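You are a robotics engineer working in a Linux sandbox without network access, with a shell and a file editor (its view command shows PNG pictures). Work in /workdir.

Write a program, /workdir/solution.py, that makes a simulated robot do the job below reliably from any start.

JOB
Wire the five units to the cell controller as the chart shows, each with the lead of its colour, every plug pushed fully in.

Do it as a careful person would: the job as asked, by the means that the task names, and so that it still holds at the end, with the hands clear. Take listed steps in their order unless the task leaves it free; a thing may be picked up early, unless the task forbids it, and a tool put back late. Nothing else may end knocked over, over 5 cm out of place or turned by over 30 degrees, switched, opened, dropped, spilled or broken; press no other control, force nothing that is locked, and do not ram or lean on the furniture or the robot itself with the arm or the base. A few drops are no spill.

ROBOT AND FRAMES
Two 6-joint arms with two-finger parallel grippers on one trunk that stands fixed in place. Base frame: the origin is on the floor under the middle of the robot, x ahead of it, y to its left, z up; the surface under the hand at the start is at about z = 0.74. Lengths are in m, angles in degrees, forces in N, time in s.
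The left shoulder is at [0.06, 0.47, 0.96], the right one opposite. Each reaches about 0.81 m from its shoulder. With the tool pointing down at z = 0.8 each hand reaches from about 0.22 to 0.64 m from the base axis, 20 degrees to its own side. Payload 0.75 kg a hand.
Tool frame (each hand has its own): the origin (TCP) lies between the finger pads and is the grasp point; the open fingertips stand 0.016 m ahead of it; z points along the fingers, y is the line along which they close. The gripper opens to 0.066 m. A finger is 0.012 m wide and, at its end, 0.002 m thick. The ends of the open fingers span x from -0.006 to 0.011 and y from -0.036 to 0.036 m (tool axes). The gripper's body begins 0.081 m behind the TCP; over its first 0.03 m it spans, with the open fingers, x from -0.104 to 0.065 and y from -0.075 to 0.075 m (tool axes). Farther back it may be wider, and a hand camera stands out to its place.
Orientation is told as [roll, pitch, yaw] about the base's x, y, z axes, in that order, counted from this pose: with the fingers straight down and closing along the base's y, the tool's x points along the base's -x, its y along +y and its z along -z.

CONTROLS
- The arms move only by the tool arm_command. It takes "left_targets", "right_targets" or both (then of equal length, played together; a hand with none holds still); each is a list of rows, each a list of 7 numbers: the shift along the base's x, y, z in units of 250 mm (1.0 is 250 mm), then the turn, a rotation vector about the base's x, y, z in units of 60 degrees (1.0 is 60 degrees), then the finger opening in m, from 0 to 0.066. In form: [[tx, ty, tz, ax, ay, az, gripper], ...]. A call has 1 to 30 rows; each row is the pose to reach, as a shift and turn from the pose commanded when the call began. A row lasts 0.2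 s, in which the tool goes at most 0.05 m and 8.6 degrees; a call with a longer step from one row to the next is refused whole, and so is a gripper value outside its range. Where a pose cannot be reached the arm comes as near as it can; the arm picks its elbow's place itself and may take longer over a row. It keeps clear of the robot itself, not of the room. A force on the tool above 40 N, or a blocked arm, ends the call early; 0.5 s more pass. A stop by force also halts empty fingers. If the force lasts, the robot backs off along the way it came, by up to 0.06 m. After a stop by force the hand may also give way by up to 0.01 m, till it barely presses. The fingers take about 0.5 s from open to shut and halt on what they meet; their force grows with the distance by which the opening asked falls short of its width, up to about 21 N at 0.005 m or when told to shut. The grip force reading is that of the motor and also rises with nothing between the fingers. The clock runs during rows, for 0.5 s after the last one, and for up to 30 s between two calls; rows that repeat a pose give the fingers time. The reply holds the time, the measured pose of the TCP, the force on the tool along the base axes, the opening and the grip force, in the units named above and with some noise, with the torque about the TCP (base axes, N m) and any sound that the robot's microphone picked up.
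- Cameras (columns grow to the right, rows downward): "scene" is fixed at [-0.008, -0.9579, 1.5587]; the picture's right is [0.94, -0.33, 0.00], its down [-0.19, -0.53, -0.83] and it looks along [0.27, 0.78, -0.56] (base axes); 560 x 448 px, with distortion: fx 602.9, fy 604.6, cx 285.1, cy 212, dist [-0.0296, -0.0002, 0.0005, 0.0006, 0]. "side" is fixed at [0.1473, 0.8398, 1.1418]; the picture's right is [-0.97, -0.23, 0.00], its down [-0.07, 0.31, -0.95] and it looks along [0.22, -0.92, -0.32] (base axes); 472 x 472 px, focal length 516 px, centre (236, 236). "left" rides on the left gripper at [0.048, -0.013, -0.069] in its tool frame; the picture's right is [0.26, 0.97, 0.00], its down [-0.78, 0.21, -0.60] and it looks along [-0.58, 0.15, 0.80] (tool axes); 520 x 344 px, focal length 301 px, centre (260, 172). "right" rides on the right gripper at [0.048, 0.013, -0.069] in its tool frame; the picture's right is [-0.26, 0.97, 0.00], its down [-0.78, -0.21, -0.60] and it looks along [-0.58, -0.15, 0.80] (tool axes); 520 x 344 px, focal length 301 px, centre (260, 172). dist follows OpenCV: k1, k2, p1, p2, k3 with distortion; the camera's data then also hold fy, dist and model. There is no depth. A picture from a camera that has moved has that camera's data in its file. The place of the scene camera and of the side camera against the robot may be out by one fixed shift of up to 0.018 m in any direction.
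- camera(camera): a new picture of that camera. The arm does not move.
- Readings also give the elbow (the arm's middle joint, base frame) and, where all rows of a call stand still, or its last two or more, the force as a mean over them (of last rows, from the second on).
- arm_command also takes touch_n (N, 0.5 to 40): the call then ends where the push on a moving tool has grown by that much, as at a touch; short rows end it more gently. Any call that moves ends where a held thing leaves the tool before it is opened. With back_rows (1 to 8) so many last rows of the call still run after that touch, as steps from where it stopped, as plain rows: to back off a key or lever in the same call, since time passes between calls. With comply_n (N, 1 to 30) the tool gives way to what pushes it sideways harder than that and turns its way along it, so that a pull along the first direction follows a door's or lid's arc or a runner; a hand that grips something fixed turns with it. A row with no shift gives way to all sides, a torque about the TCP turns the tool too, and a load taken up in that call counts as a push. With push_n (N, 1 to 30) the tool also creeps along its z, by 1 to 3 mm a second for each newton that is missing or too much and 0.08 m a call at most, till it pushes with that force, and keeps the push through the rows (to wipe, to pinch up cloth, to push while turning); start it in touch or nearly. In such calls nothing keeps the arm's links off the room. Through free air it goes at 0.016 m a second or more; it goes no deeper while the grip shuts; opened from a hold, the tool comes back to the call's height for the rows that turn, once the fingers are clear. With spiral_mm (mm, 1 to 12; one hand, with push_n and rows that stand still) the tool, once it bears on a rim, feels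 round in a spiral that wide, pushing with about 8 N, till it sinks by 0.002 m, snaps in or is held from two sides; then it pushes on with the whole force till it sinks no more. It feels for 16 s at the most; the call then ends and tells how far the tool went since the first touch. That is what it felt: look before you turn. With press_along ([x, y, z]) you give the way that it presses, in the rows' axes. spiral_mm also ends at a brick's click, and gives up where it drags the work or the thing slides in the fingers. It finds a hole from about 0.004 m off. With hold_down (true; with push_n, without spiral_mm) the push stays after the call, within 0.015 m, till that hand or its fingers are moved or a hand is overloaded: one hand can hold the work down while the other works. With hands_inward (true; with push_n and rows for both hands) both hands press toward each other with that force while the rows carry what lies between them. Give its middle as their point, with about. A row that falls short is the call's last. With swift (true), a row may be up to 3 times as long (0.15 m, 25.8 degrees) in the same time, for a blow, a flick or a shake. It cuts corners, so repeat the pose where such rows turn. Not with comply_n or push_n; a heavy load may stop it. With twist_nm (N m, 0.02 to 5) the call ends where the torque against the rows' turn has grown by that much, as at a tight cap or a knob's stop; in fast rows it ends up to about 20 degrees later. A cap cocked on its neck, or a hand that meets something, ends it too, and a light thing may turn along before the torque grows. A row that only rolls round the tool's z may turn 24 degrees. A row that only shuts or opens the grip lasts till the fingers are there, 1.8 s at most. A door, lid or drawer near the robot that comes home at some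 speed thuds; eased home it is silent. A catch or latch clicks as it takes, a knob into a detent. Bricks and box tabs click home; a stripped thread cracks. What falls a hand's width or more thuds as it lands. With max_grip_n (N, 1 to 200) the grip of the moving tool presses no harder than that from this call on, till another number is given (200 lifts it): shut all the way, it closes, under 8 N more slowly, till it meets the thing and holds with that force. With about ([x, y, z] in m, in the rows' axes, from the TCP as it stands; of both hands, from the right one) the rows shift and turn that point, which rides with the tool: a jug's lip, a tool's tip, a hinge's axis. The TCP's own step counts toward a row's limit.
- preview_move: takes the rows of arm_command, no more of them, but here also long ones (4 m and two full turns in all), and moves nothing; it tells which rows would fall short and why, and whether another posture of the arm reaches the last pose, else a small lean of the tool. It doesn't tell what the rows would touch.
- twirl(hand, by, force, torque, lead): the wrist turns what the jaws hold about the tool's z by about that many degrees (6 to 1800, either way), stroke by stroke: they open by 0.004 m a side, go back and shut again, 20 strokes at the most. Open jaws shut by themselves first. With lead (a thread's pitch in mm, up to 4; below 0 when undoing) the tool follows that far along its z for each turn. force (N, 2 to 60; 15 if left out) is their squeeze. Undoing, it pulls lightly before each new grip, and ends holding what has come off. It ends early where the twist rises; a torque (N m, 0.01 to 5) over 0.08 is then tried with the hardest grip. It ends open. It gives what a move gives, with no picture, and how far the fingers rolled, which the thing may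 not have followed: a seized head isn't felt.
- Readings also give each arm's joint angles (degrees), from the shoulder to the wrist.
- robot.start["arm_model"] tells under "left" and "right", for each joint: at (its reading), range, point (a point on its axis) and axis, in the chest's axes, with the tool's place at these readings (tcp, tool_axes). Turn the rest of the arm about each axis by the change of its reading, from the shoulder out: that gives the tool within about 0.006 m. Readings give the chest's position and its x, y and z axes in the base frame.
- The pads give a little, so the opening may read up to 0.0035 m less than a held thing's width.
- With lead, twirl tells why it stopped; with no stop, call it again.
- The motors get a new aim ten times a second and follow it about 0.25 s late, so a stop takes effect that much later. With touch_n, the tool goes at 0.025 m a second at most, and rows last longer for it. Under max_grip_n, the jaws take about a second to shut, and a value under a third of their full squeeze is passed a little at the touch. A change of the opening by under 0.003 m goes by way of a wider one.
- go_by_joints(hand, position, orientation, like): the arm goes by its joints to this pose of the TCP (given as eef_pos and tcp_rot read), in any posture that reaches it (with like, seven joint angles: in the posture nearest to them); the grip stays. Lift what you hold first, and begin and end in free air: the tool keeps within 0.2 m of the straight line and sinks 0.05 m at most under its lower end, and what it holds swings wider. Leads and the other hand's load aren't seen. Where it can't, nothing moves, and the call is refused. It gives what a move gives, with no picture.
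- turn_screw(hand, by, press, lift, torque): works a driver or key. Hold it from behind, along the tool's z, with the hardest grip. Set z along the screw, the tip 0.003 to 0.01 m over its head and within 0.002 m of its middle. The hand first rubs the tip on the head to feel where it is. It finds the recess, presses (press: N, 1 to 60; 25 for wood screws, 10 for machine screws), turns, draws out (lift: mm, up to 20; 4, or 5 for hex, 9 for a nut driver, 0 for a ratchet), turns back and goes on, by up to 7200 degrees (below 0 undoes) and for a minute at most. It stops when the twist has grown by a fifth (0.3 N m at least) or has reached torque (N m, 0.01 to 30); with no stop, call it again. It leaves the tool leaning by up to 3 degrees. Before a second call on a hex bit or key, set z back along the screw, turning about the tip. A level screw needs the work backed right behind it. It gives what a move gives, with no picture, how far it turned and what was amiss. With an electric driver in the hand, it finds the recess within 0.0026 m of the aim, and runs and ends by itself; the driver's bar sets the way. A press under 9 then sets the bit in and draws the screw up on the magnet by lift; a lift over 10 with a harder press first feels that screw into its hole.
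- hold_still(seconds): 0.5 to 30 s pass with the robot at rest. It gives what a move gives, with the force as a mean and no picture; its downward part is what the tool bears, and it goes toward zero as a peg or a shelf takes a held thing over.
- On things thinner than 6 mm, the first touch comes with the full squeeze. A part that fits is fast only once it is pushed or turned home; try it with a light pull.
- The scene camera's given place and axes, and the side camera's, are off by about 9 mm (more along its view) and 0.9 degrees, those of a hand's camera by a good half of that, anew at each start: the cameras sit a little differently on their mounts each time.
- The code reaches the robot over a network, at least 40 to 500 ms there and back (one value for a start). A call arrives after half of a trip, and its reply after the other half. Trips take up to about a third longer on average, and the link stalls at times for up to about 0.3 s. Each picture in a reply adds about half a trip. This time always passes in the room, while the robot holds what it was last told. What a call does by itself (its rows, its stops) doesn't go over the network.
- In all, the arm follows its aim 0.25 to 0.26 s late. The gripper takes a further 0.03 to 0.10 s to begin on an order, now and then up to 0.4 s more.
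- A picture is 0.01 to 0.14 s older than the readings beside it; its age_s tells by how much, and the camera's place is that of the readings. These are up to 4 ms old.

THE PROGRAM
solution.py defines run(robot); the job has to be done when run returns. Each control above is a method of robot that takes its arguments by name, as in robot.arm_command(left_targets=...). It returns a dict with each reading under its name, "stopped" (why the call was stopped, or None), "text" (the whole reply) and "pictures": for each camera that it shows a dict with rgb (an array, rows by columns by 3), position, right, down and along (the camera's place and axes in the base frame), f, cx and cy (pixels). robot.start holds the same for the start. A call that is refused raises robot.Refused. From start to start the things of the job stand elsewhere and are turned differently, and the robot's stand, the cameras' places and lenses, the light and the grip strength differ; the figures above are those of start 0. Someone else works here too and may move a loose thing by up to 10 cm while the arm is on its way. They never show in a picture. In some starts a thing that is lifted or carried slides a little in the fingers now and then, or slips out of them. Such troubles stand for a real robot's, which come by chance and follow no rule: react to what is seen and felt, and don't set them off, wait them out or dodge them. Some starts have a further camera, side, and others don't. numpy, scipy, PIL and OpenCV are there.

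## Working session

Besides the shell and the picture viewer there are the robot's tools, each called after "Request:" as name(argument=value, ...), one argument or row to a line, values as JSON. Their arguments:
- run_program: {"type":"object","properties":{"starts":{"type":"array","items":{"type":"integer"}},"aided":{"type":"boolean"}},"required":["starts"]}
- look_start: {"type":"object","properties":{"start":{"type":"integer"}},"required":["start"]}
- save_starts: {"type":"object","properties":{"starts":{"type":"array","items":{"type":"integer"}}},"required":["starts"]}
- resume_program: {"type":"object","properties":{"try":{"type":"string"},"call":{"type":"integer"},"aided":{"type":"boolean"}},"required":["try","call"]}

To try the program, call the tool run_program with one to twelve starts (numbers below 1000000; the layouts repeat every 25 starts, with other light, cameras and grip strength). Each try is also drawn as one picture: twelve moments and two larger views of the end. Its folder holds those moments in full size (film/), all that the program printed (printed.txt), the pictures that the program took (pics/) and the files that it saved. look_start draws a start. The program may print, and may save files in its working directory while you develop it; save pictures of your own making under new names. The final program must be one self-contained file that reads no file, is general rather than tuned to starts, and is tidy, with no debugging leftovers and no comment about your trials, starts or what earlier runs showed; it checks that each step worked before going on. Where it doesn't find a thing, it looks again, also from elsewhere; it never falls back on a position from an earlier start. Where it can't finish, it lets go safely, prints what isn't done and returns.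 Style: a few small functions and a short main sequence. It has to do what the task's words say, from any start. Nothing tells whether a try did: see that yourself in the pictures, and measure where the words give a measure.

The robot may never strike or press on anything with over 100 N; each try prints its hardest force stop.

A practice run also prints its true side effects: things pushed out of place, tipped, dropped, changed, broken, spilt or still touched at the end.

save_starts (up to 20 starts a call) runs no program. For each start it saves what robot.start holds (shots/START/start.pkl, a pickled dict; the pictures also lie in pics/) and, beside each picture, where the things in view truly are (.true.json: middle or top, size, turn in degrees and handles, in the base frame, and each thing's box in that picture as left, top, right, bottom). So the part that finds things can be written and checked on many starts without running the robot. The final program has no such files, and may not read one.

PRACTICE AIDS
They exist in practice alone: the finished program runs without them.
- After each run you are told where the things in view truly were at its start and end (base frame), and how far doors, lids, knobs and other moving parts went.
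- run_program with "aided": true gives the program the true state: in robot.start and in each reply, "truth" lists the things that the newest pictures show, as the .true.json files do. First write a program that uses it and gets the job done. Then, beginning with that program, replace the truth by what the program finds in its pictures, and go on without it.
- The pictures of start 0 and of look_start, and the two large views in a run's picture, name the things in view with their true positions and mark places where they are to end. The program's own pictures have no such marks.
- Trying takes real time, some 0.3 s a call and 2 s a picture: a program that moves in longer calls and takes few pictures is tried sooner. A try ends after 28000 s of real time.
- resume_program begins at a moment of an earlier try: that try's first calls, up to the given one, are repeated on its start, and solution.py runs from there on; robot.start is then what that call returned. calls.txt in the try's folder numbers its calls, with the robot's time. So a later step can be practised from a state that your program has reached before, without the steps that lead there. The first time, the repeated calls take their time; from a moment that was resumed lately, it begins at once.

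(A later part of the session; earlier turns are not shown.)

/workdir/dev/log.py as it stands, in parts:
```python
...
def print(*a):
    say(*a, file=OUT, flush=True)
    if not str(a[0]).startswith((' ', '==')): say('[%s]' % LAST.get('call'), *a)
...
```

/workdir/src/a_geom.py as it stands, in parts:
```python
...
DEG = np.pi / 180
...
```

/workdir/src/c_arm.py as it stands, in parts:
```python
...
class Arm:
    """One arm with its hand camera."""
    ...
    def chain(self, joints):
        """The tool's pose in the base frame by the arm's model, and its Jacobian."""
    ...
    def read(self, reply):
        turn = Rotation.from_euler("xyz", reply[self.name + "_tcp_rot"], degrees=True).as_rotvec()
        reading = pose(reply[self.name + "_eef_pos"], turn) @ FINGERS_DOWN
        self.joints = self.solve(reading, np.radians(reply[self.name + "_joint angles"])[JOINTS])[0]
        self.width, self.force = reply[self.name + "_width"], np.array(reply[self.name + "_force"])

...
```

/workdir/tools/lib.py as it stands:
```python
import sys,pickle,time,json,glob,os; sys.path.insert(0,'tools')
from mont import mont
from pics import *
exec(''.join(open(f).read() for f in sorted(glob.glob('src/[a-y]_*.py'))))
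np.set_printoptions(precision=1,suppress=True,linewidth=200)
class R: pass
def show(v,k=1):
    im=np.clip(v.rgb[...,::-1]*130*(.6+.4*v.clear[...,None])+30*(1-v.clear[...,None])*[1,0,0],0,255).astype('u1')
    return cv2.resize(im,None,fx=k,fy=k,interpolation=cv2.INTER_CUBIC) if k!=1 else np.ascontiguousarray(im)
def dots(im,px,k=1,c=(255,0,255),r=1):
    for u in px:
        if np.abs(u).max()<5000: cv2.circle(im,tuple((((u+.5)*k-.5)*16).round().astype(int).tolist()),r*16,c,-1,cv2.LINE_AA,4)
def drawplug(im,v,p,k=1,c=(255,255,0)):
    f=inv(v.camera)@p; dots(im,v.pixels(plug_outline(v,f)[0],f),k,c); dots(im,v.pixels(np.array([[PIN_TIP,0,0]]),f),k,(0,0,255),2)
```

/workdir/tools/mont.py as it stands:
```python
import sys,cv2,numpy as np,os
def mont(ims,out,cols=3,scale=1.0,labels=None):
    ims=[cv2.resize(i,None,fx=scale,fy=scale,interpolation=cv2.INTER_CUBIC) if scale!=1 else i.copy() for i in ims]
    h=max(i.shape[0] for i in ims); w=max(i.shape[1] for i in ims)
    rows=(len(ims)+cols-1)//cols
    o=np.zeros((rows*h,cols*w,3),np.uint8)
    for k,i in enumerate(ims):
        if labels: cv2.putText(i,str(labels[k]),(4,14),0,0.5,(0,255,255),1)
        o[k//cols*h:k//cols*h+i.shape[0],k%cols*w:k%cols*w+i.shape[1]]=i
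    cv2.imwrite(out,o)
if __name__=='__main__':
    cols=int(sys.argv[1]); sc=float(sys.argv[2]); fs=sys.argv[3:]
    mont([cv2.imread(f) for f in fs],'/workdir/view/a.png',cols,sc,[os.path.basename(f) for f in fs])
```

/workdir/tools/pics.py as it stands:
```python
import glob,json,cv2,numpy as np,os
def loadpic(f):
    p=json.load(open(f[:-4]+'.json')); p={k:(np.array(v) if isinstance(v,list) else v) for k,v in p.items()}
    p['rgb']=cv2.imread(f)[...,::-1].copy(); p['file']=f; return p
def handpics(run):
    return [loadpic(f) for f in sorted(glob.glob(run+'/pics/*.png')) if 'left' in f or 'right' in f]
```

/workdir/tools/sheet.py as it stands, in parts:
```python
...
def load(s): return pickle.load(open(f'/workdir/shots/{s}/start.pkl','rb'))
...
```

```bash
cd /workdir && cat > tools/k3.py <<'EOF'
exec(open('tools/lib.py').read())
np.set_printoptions(precision=2)
log=pickle.load(open(sys.argv[1]+'/log.pkl','rb'))
r=R(); r.start=pickle.load(open('shots/0/start.pkl','rb')); A={h:Arm(r,h) for h in('left','right')}
f=lambda v:' '.join('%5.2f'%x for x in v)
for i,m in enumerate(log['moves']):
    if int(sys.argv[2])<=i<int(sys.argv[3]):
        J=A[m['arm']].chain(m['q'])[1]
        print('%3d'%i,'want',f((m['goal']-m['q0'])[:5]/DEG),'|went',f((m['q']-m['q0'])[:5]/DEG),'|lead',f((m['cmd']-m['q'])[:5]/DEG),'|tau',f((-J.T@np.r_[m['F'],m['T']])[:5]),m['k'].get('push',''))
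EOF
python tools/k3.py runs/008_start0 6 38;python tools/k3.py runs/008_start0 48 72; grep -n -i "row" runs/008_start0/calls.txt | head -3
```

```text
  6 want 27.19 42.92 -5.26 -45.17 -34.47 |went 27.37 43.01 -3.65 -46.08 -35.07 |lead -0.06  1.06 -1.16  0.50  0.05 |tau  0.63  0.60 -1.38 -0.16 -1.33 
  7 want -4.42  4.44 -4.43 -0.22 -2.50 |went -4.16  4.53 -4.39 -0.12 -2.78 |lead -0.17  0.97 -1.61  0.40  0.34 |tau  0.89  0.61 -2.57 -0.32 -2.10 
  8 want -0.30  1.12  0.10 -0.79 -0.96 |went -0.19  1.15 -0.06 -0.81 -0.97 |lead -0.13  0.94 -1.57  0.42  0.35 |tau  0.43  1.11 -0.84 -0.06 -1.17 
  9 want -0.11  0.49  0.12 -0.25 -0.39 |went  0.01  0.48  0.22 -0.87 -0.69 |lead -0.29  0.95 -1.26  1.04  0.65 |tau -0.58  2.34  2.09  0.28  0.40 
 10 want  0.99 -2.40  1.88  0.36  0.84 |went  0.89 -2.61  1.76  0.74  0.91 |lead  0.10 -1.15 -1.14  0.97  0.98 |tau -1.02 -0.76  3.53  0.45  2.72 
 11 want -2.80 -6.60  9.28 -6.44 -10.96 |went -2.78 -6.72  9.33 -6.03 -11.16 |lead -0.10  1.27 -1.40  0.26  0.78 |tau -0.43  1.93  1.31  0.11  0.05 
 12 want -3.17  3.35 -5.84  2.43  0.78 |went -3.49  3.45 -5.63  2.90  0.68 |lead  0.12  1.17 -2.11  0.09  1.27 |tau  1.19 -0.46 -4.32 -0.47 -2.21 
 13 want -1.04  0.90 -3.00  1.42  0.67 |went -0.83  1.02 -3.05  0.98  0.91 |lead -0.08  1.05 -2.07  0.54  1.04 |tau  0.56 -0.93 -4.22 -0.57 -2.07 
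 14 want -0.20 -0.12  0.04  0.45 -0.24 |went -0.38 -0.23 -0.03  1.23 -0.22 |lead  0.10 -1.13 -1.35 -0.24  0.62 |tau -0.51 -2.60 -0.15 -0.10  0.51 
 15 want  0.18  0.11  0.07 -0.78 -0.02 |went  0.12 -0.07  0.03 -1.06 -0.24 |lead  0.46  1.35 -1.27 -0.26  0.99 |tau -0.39  2.89  3.04  0.40  0.77 
 16 want  0.05  0.07  0.19 -0.22 -0.08 |went  0.16  0.14  0.19 -0.68 -0.24 |lead  0.32  1.28 -1.27  0.21  0.78 |tau -0.30  2.60  2.84  0.42  0.70 
 17 want -0.11 -0.07  0.00  0.47  0.16 |went -0.11 -0.13  0.06  1.12  0.20 |lead  0.16 -0.97 -1.71 -0.15  1.15 |tau -0.42 -3.27 -1.19 -0.27  0.49 
 18 want  0.00  0.06 -0.06 -0.65 -0.03 |went  0.05  0.19 -0.15 -1.24  0.02 |lead  0.27  1.12 -1.93  0.14  0.78 |tau  1.44 -0.09 -3.14 -0.31 -2.11 
 19 want  0.07 -0.12 -0.19  0.94  0.60 |went  0.20 -0.15 -0.00  1.28  0.45 |lead  0.33 -0.94 -2.21  0.11  1.30 |tau  0.38 -3.88 -2.40 -0.33 -0.16 
 20 want -0.13  0.03 -0.18 -0.33  0.15 |went -0.04 -0.05 -0.24 -0.63  0.35 |lead -0.07  0.90 -2.16  0.11  1.11 |tau  0.57 -0.56 -2.95 -0.45 -1.41 
 21 want -0.10  0.09  0.05  0.30 -0.20 |went -0.03  0.28 -0.03 -0.08 -0.29 |lead -0.14  1.17 -1.36  0.79  0.80 |tau -0.77  2.28  2.01  0.27  0.44 
 22 want  0.07 -0.25 -0.04 -0.01  0.39 |went  0.01 -0.47  0.01  0.37  0.67 |lead  0.22 -0.91 -2.03  0.23  0.92 |tau  0.16 -2.96 -1.24 -0.28  0.14 
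 23 want  0.06  0.22 -0.05 -0.38 -0.28 |went  0.04  0.20 -0.05 -0.56 -0.87 |lead  0.25  1.41 -2.04  0.41  1.11 |tau -0.16  0.79 -1.09 -0.14 -0.95 
 24 want  0.02  0.02  0.00  0.18  0.59 |went  0.01  0.03  0.12  0.06  0.46 |lead  0.17  0.64 -1.87  0.82  1.65 |tau -0.27  0.60  1.51  0.28  0.91 
 25 want  0.02 -0.07  0.04 -0.21 -0.17 |went -0.01  0.02 -0.02  0.27  0.33 |lead  0.19 -0.98 -1.44  0.05  0.75 |tau -0.66 -2.06  0.73 -0.12  0.98 
 26 want  0.03 -0.09  0.06 -0.48 -0.49 |went  0.01 -0.01 -0.06 -0.56 -0.34 |lead  0.20 -1.06 -1.26  0.13  0.60 |tau -0.36 -1.84  1.81  0.11  1.33 
 27 want  0.02 -0.08  0.12  0.08 -0.15 |went  0.02 -0.06  0.07  0.56 -0.09 |lead  0.14 -1.08 -1.21 -0.05  0.53 |tau -0.10 -2.69  0.01 -0.04  0.55 
 28 want -0.43  0.53 -0.98 -0.10  0.16 |went -0.43  0.63 -0.91 -0.23 -0.05 |lead -0.05  1.12 -2.04 -0.21  1.15 |tau  0.95 -0.18 -4.47 -0.51 -2.37 0
 29 want -0.36  0.36 -1.14  1.45  0.87 |went -0.29  0.17 -0.46  0.81  0.14 |lead -0.40  1.25 -2.77  0.24  1.60 |tau -0.51 -1.34 -5.80 -1.00 -2.54 3
 30 want -0.31  0.39 -1.08  0.81  0.72 |went -0.13  0.35 -0.72  0.42  0.53 |lead -0.79  0.95 -2.55 -0.35  1.00 |tau -1.00 -1.35 -7.34 -1.27 -3.38 6
 31 want -0.28  0.25 -0.60 -0.00  0.06 |went -0.09  0.32 -0.48 -0.72  0.08 |lead -1.07  0.68 -2.42 -0.52  0.70 |tau -2.03 -1.07 -6.68 -1.63 -3.09 9
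 32 want -0.26  0.10 -0.57  1.22  0.42 |went -0.09  0.09 -0.36  0.80  0.36 |lead -1.34  0.62 -2.63 -1.01  0.71 |tau -2.57 -3.01 -9.68 -1.99 -4.03 12
 33 want -0.18 -0.09  0.10  0.04 -0.41 |went -0.03 -0.07  0.32 -0.50 -0.50 |lead -1.68 -1.92 -2.02 -1.38  0.26 |tau -6.67 -1.96 -0.88 -1.62  0.91 16
 34 want -0.05 -0.09  0.26 -0.76 -0.48 |went  0.03 -0.05  0.24 -1.21 -0.54 |lead -1.95 -2.15 -1.93 -2.16  0.18 |tau -8.12 -2.95 -0.91 -1.86  1.50 20
 35 want  0.00 -0.00  0.00 -0.00 -0.00 |went  0.15 -0.04  0.19 -0.81 -0.07 |lead -0.05  0.10 -1.78  0.61  0.81 |tau -1.11  0.54  0.93 -0.15  0.73 0
 36 want  1.96 -4.86  3.96  0.36  1.63 |went  1.97 -4.73  3.43 -0.06  1.74 |lead  0.24 -1.21 -0.68  0.37  0.83 |tau -1.55 -0.78  3.89  0.46  2.80 
 37 want -17.56 -41.21  4.41 51.06 45.94 |went -17.60 -41.12  3.74 51.70 46.59 |lead  0.12 -0.16 -0.39 -0.42 -0.02 |tau -0.48 -1.70 -3.53  0.24 -1.10 
 48 want -2.58  3.85 -5.98  0.85 -0.05 |went -3.34  3.83 -5.63  0.71 -0.48 |lead  0.46  1.61 -1.84 -0.22  1.26 |tau  0.78 -0.21 -3.89 -0.50 -1.44 
 49 want -0.33  0.97 -3.57  4.65  1.08 |went -0.15  1.11 -3.34  3.98  0.76 |lead  0.27  1.47 -2.07  0.46  1.59 |tau  0.85 -0.21 -3.57 -0.44 -1.22 
 50 want -0.19 -0.14 -0.23  0.68  0.33 |went -0.06 -0.30 -0.70  1.32  1.08 |lead  0.14 -0.67 -1.60 -0.19  0.83 |tau  0.03 -3.57 -3.32 -0.58 -0.11 
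 51 want -0.13  0.16  0.47 -0.65 -0.76 |went -0.37  0.27  0.85 -1.79 -1.47 |lead  0.38  1.52 -1.22  0.65  1.15 |tau -0.60  1.81  2.03  0.18  0.28 
 52 want  0.55 -0.46  0.66 -3.92  0.14 |went  0.43 -0.66  0.27 -2.86  0.29 |lead  0.81 -0.58 -0.83 -0.41  1.40 |tau -0.32 -1.21  2.73  0.29  1.50 
 53 want  0.12  0.20  0.39 -1.06 -0.15 |went  0.21  0.52  0.40 -1.17 -0.08 |lead  0.72  1.41 -0.85 -0.30  0.93 |tau  0.03  1.58  1.18  0.28 -0.23 
 54 want -0.08 -0.32 -0.02  0.11 -0.07 |went -0.06 -0.73 -0.05  1.19 -0.02 |lead  0.40 -0.48 -1.31 -1.07  0.88 |tau -0.37 -3.57 -2.97 -0.57  0.02 
 55 want  0.10  0.51  0.05 -1.13  0.02 |went  0.01  0.72 -0.15 -1.64  0.05 |lead  0.79  1.61 -0.69 -0.86  1.13 |tau -0.10  1.96  2.26  0.35  0.40 
 56 want  0.09 -0.21  0.20  0.51 -0.03 |went  0.25 -0.40  0.19  0.54 -0.09 |lead  0.64 -0.50 -0.67 -0.59  1.06 |tau -0.56 -1.76  1.94  0.26  1.40 
 57 want -0.15  0.19  0.01 -0.03  0.06 |went -0.20  0.44  0.06 -0.65  0.04 |lead  0.39  1.54 -1.01 -0.19  1.30 |tau -0.35  1.73  1.72  0.28  0.35 
 58 want -0.04 -0.38 -0.09  0.79 -0.19 |went -0.01 -0.65 -0.04  0.92 -0.13 |lead  0.40 -0.49 -1.48 -0.32  0.83 |tau -0.05 -2.81 -1.09 -0.14  0.11 
 59 want -0.03  0.27 -0.05 -0.13 -0.06 |went  0.06  0.70 -0.06 -0.27  0.03 |lead  0.37  1.37 -1.41 -0.48  0.75 |tau  1.16  0.38 -2.49 -0.41 -1.03 
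 60 want -0.09 -0.43  0.01  0.14 -0.09 |went -0.06 -0.84  0.02 -0.01 -0.16 |lead  0.34 -0.52 -1.05 -0.04  0.82 |tau -0.22 -2.24  0.51  0.05  0.76 
 61 want -0.08  0.43  0.05 -0.10 -0.08 |went -0.09  0.73  0.19 -0.48 -0.45 |lead  0.35  1.48 -0.96  0.04  1.19 |tau -0.27  0.95  0.58  0.09  0.04 
 62 want  0.01 -0.30 -0.15  0.38  0.37 |went  0.06 -0.74 -0.06  1.10  0.73 |lead  0.45 -0.38 -1.57 -0.38  1.22 |tau -0.22 -3.19 -2.14 -0.35  0.41 
 63 want -0.06  0.44 -0.09 -0.73 -0.37 |went -0.05  0.65 -0.01 -2.46 -0.32 |lead  0.35  1.71 -1.66  1.05  0.78 |tau  0.02  1.35  0.21  0.03 -0.46 
 64 want -0.31  0.23 -1.12  2.65  0.13 |went  0.04  0.66 -1.01  3.51  0.43 |lead -0.01  1.27 -1.77  0.48  0.88 |tau  0.34 -0.29 -3.73 -0.55 -1.00 0
 65 want -0.53 -0.13 -0.72 -0.10 -0.18 |went -0.28 -0.00 -0.43  1.90 -0.04 |lead -0.03 -0.91 -2.10 -1.20  0.60 |tau -0.75 -5.30 -6.72 -1.15 -0.68 3
 66 want -0.33  0.28 -0.94 -1.62  0.21 |went  0.05  0.26 -0.26  0.19  0.39 |lead -0.27  1.34 -2.65 -1.27  0.91 |tau -1.12 -0.97 -9.94 -1.73 -2.48 6
 67 want -1.05  0.45 -2.96  6.64  1.28 |went -0.52  0.81 -2.38  8.17  1.83 |lead -0.53  0.76 -2.71 -0.96  0.39 |tau -1.29 -2.23 -11.39 -1.96 -3.37 9
 68 want -1.63  0.76 -4.83 11.49  3.57 |went -1.31  0.76 -3.80 13.02  3.83 |lead -0.43  0.91 -3.31 -1.29  0.38 |tau -0.79 -3.16 -12.47 -1.97 -4.89 12
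 69 want -0.77  0.49 -2.66  2.48  1.66 |went -0.43  0.55 -1.81  4.08  2.18 |lead -0.59  0.59 -3.34 -1.76 -0.16 |tau -1.19 -4.48 -14.33 -2.26 -5.81 16
 70 want -0.75  0.34 -2.24  1.64  1.09 |went -0.48  0.37 -1.40  3.34  1.78 |lead  0.49  0.56 -1.28  1.20  0.98 |tau -0.37  1.46  0.71  0.06  0.07 20
 71 want  0.00 -0.00  0.00 -0.00 -0.00 |went  0.05  0.04 -0.02 -0.14  0.07 |lead  0.44  0.52 -1.25  1.34  0.91 |tau -0.29  0.48  0.18 -0.12 -0.19 0
```

```bash
cd /workdir && cat > tools/k4.py <<'EOF'
exec(open('tools/lib.py').read())
np.set_printoptions(precision=2)
log=pickle.load(open(sys.argv[1]+'/log.pkl','rb'))
r=R(); r.start=pickle.load(open('shots/0/start.pkl','rb')); A={h:Arm(r,h) for h in('left','right')}
a=A['left']; U=np.r_[[1000]*3,[1/DEG]*3]
for i,m in enumerate(log['moves']):
    if m['arm']=='left' and m['k'].get('push') is None and m['ok']:
        went=m['q']-m['q0']; J=a.chain(m['q'])[1]; lead=m['cmd']-m['q']
        s=np.where(abs(went)>.1*DEG,np.sign(went),0)
        print('%3d'%i,m['n'],''.join('-0+'[int(x)+1] for x in s),(m['q']/DEG).round(),'cart',(J@(lead-s*np.array([.12,1.03,.38,.1,.1,.1])*DEG))*U)
EOF
python tools/k4.py runs/008_start0 | awk 'NR<32 || NR%2==0' | cut -c1-140
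```

```text
  0 4 --++-- [ 30.  -9. 101.  11.  83.  26.] cart [ 2.05 -0.99 -3.83  0.52  0.33  0.02]
  2 4 ++--++ [ 43.   2.  89. -13. 101.  39.] cart [-0.58  0.84  4.17 -0.27 -0.85  0.22]
  4 4 --++-- [ 30.  -8. 100.  10.  84.  26.] cart [ 1.93 -1.9  -5.59  0.58  0.26 -0.32]
  6 4 ++---+ [ 57.  35.  97. -36.  49.  96.] cart [ 2.32 -2.83  2.42 -0.54  0.06  0.24]
  7 2 -+---- [ 53.  39.  92. -36.  46.  93.] cart [ 3.88 -5.06  5.47 -0.72 -0.35  0.24]
  8 2 -+0--+ [ 53.  41.  92. -37.  45.  94.] cart [ 5.15 -7.2   7.12 -0.95 -0.56  0.12]
  9 1 0++--+ [ 53.  41.  92. -38.  44.  95.] cart [ 5.58 -4.97  6.7  -0.76 -0.12  0.45]
 10 1 +-+++0 [ 54.  39.  94. -37.  45.  95.] cart [ 3.84 -5.66  6.83 -0.7  -0.25  0.52]
 11 4 --+--- [ 51.  32. 104. -43.  34.  79.] cart [  2.5   -1.38 -11.25   1.05   0.6    0.58]
 12 1 -+-++- [ 47.  35.  98. -40.  34.  73.] cart [ 5.46 -5.78  6.92 -0.21 -0.86  0.41]
 13 1 -+-++- [ 47.  36.  95. -40.  36.  71.] cart [ 5.84 -5.18  7.6  -0.54 -0.69  0.52]
 14 1 --0+-- [ 46.  36.  95. -39.  35.  69.] cart [ 5.04 -5.47  7.85 -0.53 -1.03  0.4 ]
 15 1 +00--+ [ 46.  36.  95. -40.  35.  70.] cart [ 0.61 -1.8  -5.91  0.89  0.21  0.38]
 16 1 +++--+ [ 47.  36.  95. -40.  35.  71.] cart [ 4.65 -5.78  5.57 -0.4  -0.61  0.39]
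 17 1 --0++- [ 46.  36.  95. -39.  35.  70.] cart [ 5.61 -6.2   7.94 -0.31 -1.03  0.32]
 18 1 0+--0+ [ 46.  36.  95. -41.  35.  71.] cart [ 4.31 -6.46  6.57 -0.5  -0.71  0.24]
 19 1 +-0++- [ 47.  36.  95. -39.  35.  70.] cart [ 7.62 -7.64  9.92 -0.48 -1.17  0.28]
 20 1 00--+- [ 47.  36.  95. -40.  36.  70.] cart [ 5.45 -2.66  0.37  0.12 -0.26  0.66]
 21 1 0+00-+ [ 47.  36.  95. -40.  36.  71.] cart [ 4.57 -2.43  4.57 -0.19 -0.19  0.48]
 22 1 0-0++- [ 47.  36.  95. -40.  36.  70.] cart [ 6.71 -8.17  8.84 -0.71 -1.06  0.16]
 23 1 0+0--+ [ 47.  36.  95. -40.  35.  71.] cart [ 5.23 -6.68  6.1  -0.26 -0.6   0.35]
 24 1 00+0+0 [ 47.  36.  95. -40.  36.  71.] cart [ 5.28 -5.57  4.37  0.08 -0.3   0.48]
 25 1 000++- [ 47.  36.  95. -40.  36.  70.] cart [ 6.89 -7.97 15.89 -1.18 -1.55  0.09]
 26 1 000--+ [ 47.  36.  95. -40.  36.  71.] cart [ 5.69 -7.3  15.52 -1.06 -1.31  0.02]
 27 1 000+0- [ 47.  36.  95. -40.  36.  70.] cart [ 6.61 -7.12 15.85 -1.24 -1.55  0.2 ]
 36 1 +-+0++ [ 48.  33.  96. -41.  37.  71.] cart [ 3.   -3.73  6.57 -0.57 -0.48  0.6 ]
 37 4 --+++- [ 30.  -8. 100.  11.  84.  26.] cart [ 4.14 -1.96 -1.09  0.44 -0.29 -0.33]
 38 4 ++--++ [ 43.   2.  88. -13. 101.  39.] cart [-0.39  1.05  3.79 -0.33 -0.92  0.09]
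 40 4 --++-- [30. -8. 99. 10. 84. 26.] cart [ 2.73 -1.06 -6.24  0.79  0.2   0.03]
 42 4 +++--+ [ 55.  25. 114. -42.  40. 100.] cart [ 3.95 -5.1   2.08 -0.55 -0.05  0.44]
 43 2 -+---- [ 50.  31. 110. -43.  37.  99.] cart [ 4.77 -4.67  2.54 -0.31 -0.06  0.53]
 44 2 -+---+ [ 50.  32. 110. -44.  36.  99.] cart [ 4.46 -4.75  2.96 -0.49 -0.15  0.15]
 46 1 +-+++- [ 51.  30. 111. -44.  37. 100.] cart [ 3.2  -3.21  3.04 -0.37  0.04  0.59]
 48 1 -+-+-- [ 28.  23. 123. -64.  25.  76.] cart [ 6.56 -3.56  2.75  0.33 -1.02  0.87]
 50 1 0--++- [ 28.  24. 119. -59.  27.  70.] cart [ 6.34 -2.09  3.08 -0.04 -0.89  0.73]
 52 1 +-+-++ [ 28.  24. 120. -63.  26.  75.] cart [ 4.75 -3.95  2.68  0.51 -0.81  0.4 ]
 54 1 0-0+0- [ 28.  24. 120. -63.  26.  74.] cart [ 7.08 -3.43  2.86  0.01 -1.26  0.75]
 56 1 +-++0- [ 28.  24. 120. -65.  26.  76.] cart [ 4.62 -2.98  1.67  0.41 -0.82  0.44]
 58 1 0-0+-- [ 28.  24. 120. -64.  26.  76.] cart [ 7.32 -3.96  3.2   0.17 -1.05  0.39]
 60 1 0-00-+ [ 28.  24. 120. -65.  25.  76.] cart [ 4.28 -2.12  1.19  0.38 -0.51  0.4 ]
 62 1 0-0++- [ 28.  24. 120. -64.  26.  75.] cart [ 7.47 -3.83  2.89  0.15 -1.11  0.76]
 72 1 +-+++- [ 26.  23. 111. -31.  38.  40.] cart [-0.39 -5.32  0.27 -0.23  0.69  0.45]
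 74 4 ++--++ [ 43.   3.  87. -12. 102.  39.] cart [-3.86 -2.43  2.91 -0.88  0.21  0.24]
 78 4 ++---+ [ 59.  44.  80. -33.  52.  80.] cart [  0.2  -10.55   7.58  -1.56   0.84  -0.1 ]
 80 2 ++--++ [ 55.  51.  71. -31.  50.  76.] cart [ 2.03 -9.32  7.41 -1.31  0.53  0.19]
 82 1 +-+0++ [ 56.  49.  73. -32.  50.  78.] cart [ 0.58 -8.97 10.53 -1.4   0.59 -0.02]
 84 1 -+-++- [ 57.  50.  68. -30.  44.  72.] cart [  2.84 -11.04  10.82  -1.21   0.79  -0.44]
 86 1 -000-0 [ 55.  52.  64. -28.  44.  69.] cart [  3.   -10.7   22.81  -1.95  -0.16  -0.42]
 96 1 +-+-0+ [ 56.  48.  68. -32.  44.  73.] cart [ 0.46 -8.11 12.95 -0.94  0.45 -0.11]
 98 4 ++--++ [ 43.   1.  89. -13. 101.  39.] cart [-3.82 -3.09  1.99 -1.11  0.32  0.44]
```

```bash
cd /workdir && awk '/== pick/{c++} c>=3' runs/008_start0/log.txt | grep -v "move" | cut -c1-170 | grep -v "^ look" ; python tools/sl.py 008 58-63 66 68 72-74 78-83 -c
```

```text
== pick t=273 call 198 left black [-48.9  29.8   7.5  -0.2   0.2   6.6] 24
   fit black [-48.8  30.7   7.5  -0.7   0.    0.2] tip [-24.8  30.7   7.4] 0.31 d [-0.8 -0.3 -0.  -0.7  0.   0.2] [0.446, 0.06, 0.747] -83.0 90
   fit black [-48.5  29.7   7.5  -1.2   2.9   7. ] tip [-24.7  32.7   6.2] 0.70 d [ 0.3 -0.9  0.  -1.2  2.9  6.9] [0.446, 0.06, 0.747] -83.0 90
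   fit black [-48.5  29.7   7.6  -2.    2.    7.1] tip [-24.7  32.6   6.8] 0.73 d [-0.  -0.1  0.2 -1.9  2.1  0.1] [0.446, 0.06, 0.747] -83.0 90
   fit black [-56.9  29.   17.7  -2.    1.9   7.5] tip [-33.1  32.1  16.8] 0.61 d [-0.2 -1.1 -0.3 -0.2  0.6  0.1] [0.437, 0.059, 0.758] -83.0 90
== plug_in t=294 call 212 left black OUT 1 -10
   fit black [-75.4 -21.4  40.4  -9.5   0.1   0.3] tip [-51.4 -21.3  40.3] 0.54 d [-0.1  0.1 -0.1 -0.   0.1 -0. ] [0.418, 0.008, 0.781] -90.0 92
   fit black [-44.7 -24.   35.3  -9.4   0.7  -0.3] tip [-20.7 -24.1  35.1] 0.48 d [ 0.3 -0.  -0.2  0.7  0.5 -0.3] [0.449, 0.006, 0.776] -90.0 92
   fit black [-26.2 -24.6  41.6 -10.5  -0.9   0. ] tip [ -2.2 -24.6  42. ] 0.56 d [-0.1 -0.1  0.1 -0.6 -1.   0. ] [0.467, 0.005, 0.782] -90.0 93
   fit black [-22.4 -23.6  42.2 -10.   -0.6   0.3] tip [  1.6 -23.5  42.5] 0.47 d [ 0.2  0.  -0.2  0.1 -0.5 -0. ] [0.471, 0.006, 0.783] -90.0 92
   fit black [-20.2 -24.9  41.2 -10.    0.5  -0.3] tip [  3.8 -25.   41. ] 0.46 d [ 0.1  0.  -0.1  0.   0.7 -0.1] [0.473, 0.005, 0.782] -90.0 90
   fit black [-17.9 -24.9  40.8  -9.4  -0.9  -0.2] tip [  6.1 -25.   41.2] 0.47 d [ 0.2  0.  -0.1  0.6 -0.7 -0. ] [0.475, 0.005, 0.782] -90.0 91
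   fit black [-16.7 -24.9  41.   -9.7  -0.2  -0.4] tip [  7.3 -25.   41.1] 0.49 d [ 0.   0.  -0.  -0.1  0.   0.1] [0.476, 0.005, 0.782] -90.0 90
   fit black [-14.9 -24.6  41.1  -9.4   0.1  -0.3] tip [  9.1 -24.8  41. ] 0.47 d [ 0.1  0.  -0.   0.2  0.2  0.3] [0.478, 0.005, 0.782] -91.0 90
   fit black [-12.4 -24.9  41.7 -10.3   2.1   0. ] tip [ 11.6 -25.   40.8] 0.40 d [-0.2 -0.  -0.  -0.5  2.3  0.3] [0.481, 0.005, 0.783] -90.0 88
   fit black [-12.4 -24.8  41.2 -10.2   0.7  -0.1] tip [ 11.6 -24.9  40.9] 0.42 d [-0.1 -0.   0.  -0.5  1.5  0. ] [0.481, 0.005, 0.782] -90.0 90
   fit black [-12.5 -24.9  41.2 -10.5   1.3   0.4] tip [ 11.5 -24.8  40.6] 0.48 d [ 1.5  0.2 -0.5 -0.5  1.2  0.5] [0.481, 0.005, 0.782] -90.0 90
== survey t=335 call 249 {'blue', 'yellow', 'green', 'black'}
== pick t=366 call 266 right black [-40.4 -38.9   7.4   0.4   1.1   4. ] 36
   fit black [-46.2 -38.9   7.3   0.5   0.2   1.7] tip [-22.2 -38.2   7.2] 0.36 d [ 6.8  0.1 -0.2  0.5  0.2  1.7] [0.454, -0.009, 0.747] -88.0 90
   fit black [-39.  -39.1   7.6  -1.3  -2.2   3.3] tip [-15.1 -37.7   8.5] 0.45 d [ 7.1 -0.4  0.3 -1.4 -2.1  1.6] [0.454, -0.009, 0.747] -87.0 90
   fit black [-38.4 -40.7   6.9  -2.5  -0.2  -2. ] tip [-14.5 -41.6   7. ] 0.45 d [ 0.5 -1.7 -0.7 -2.5 -0.1 -5.2] [0.454, -0.01, 0.747] -85.0 90
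   fit black [-38.3 -41.9   6.5  -1.5  -0.4  -6.2] tip [-14.4 -44.5   6.7] 0.32 d [ 0.2 -1.2 -0.4 -1.5 -0.5 -4.3] [0.454, -0.01, 0.747] -84.0 90
the plug is not where it was
```

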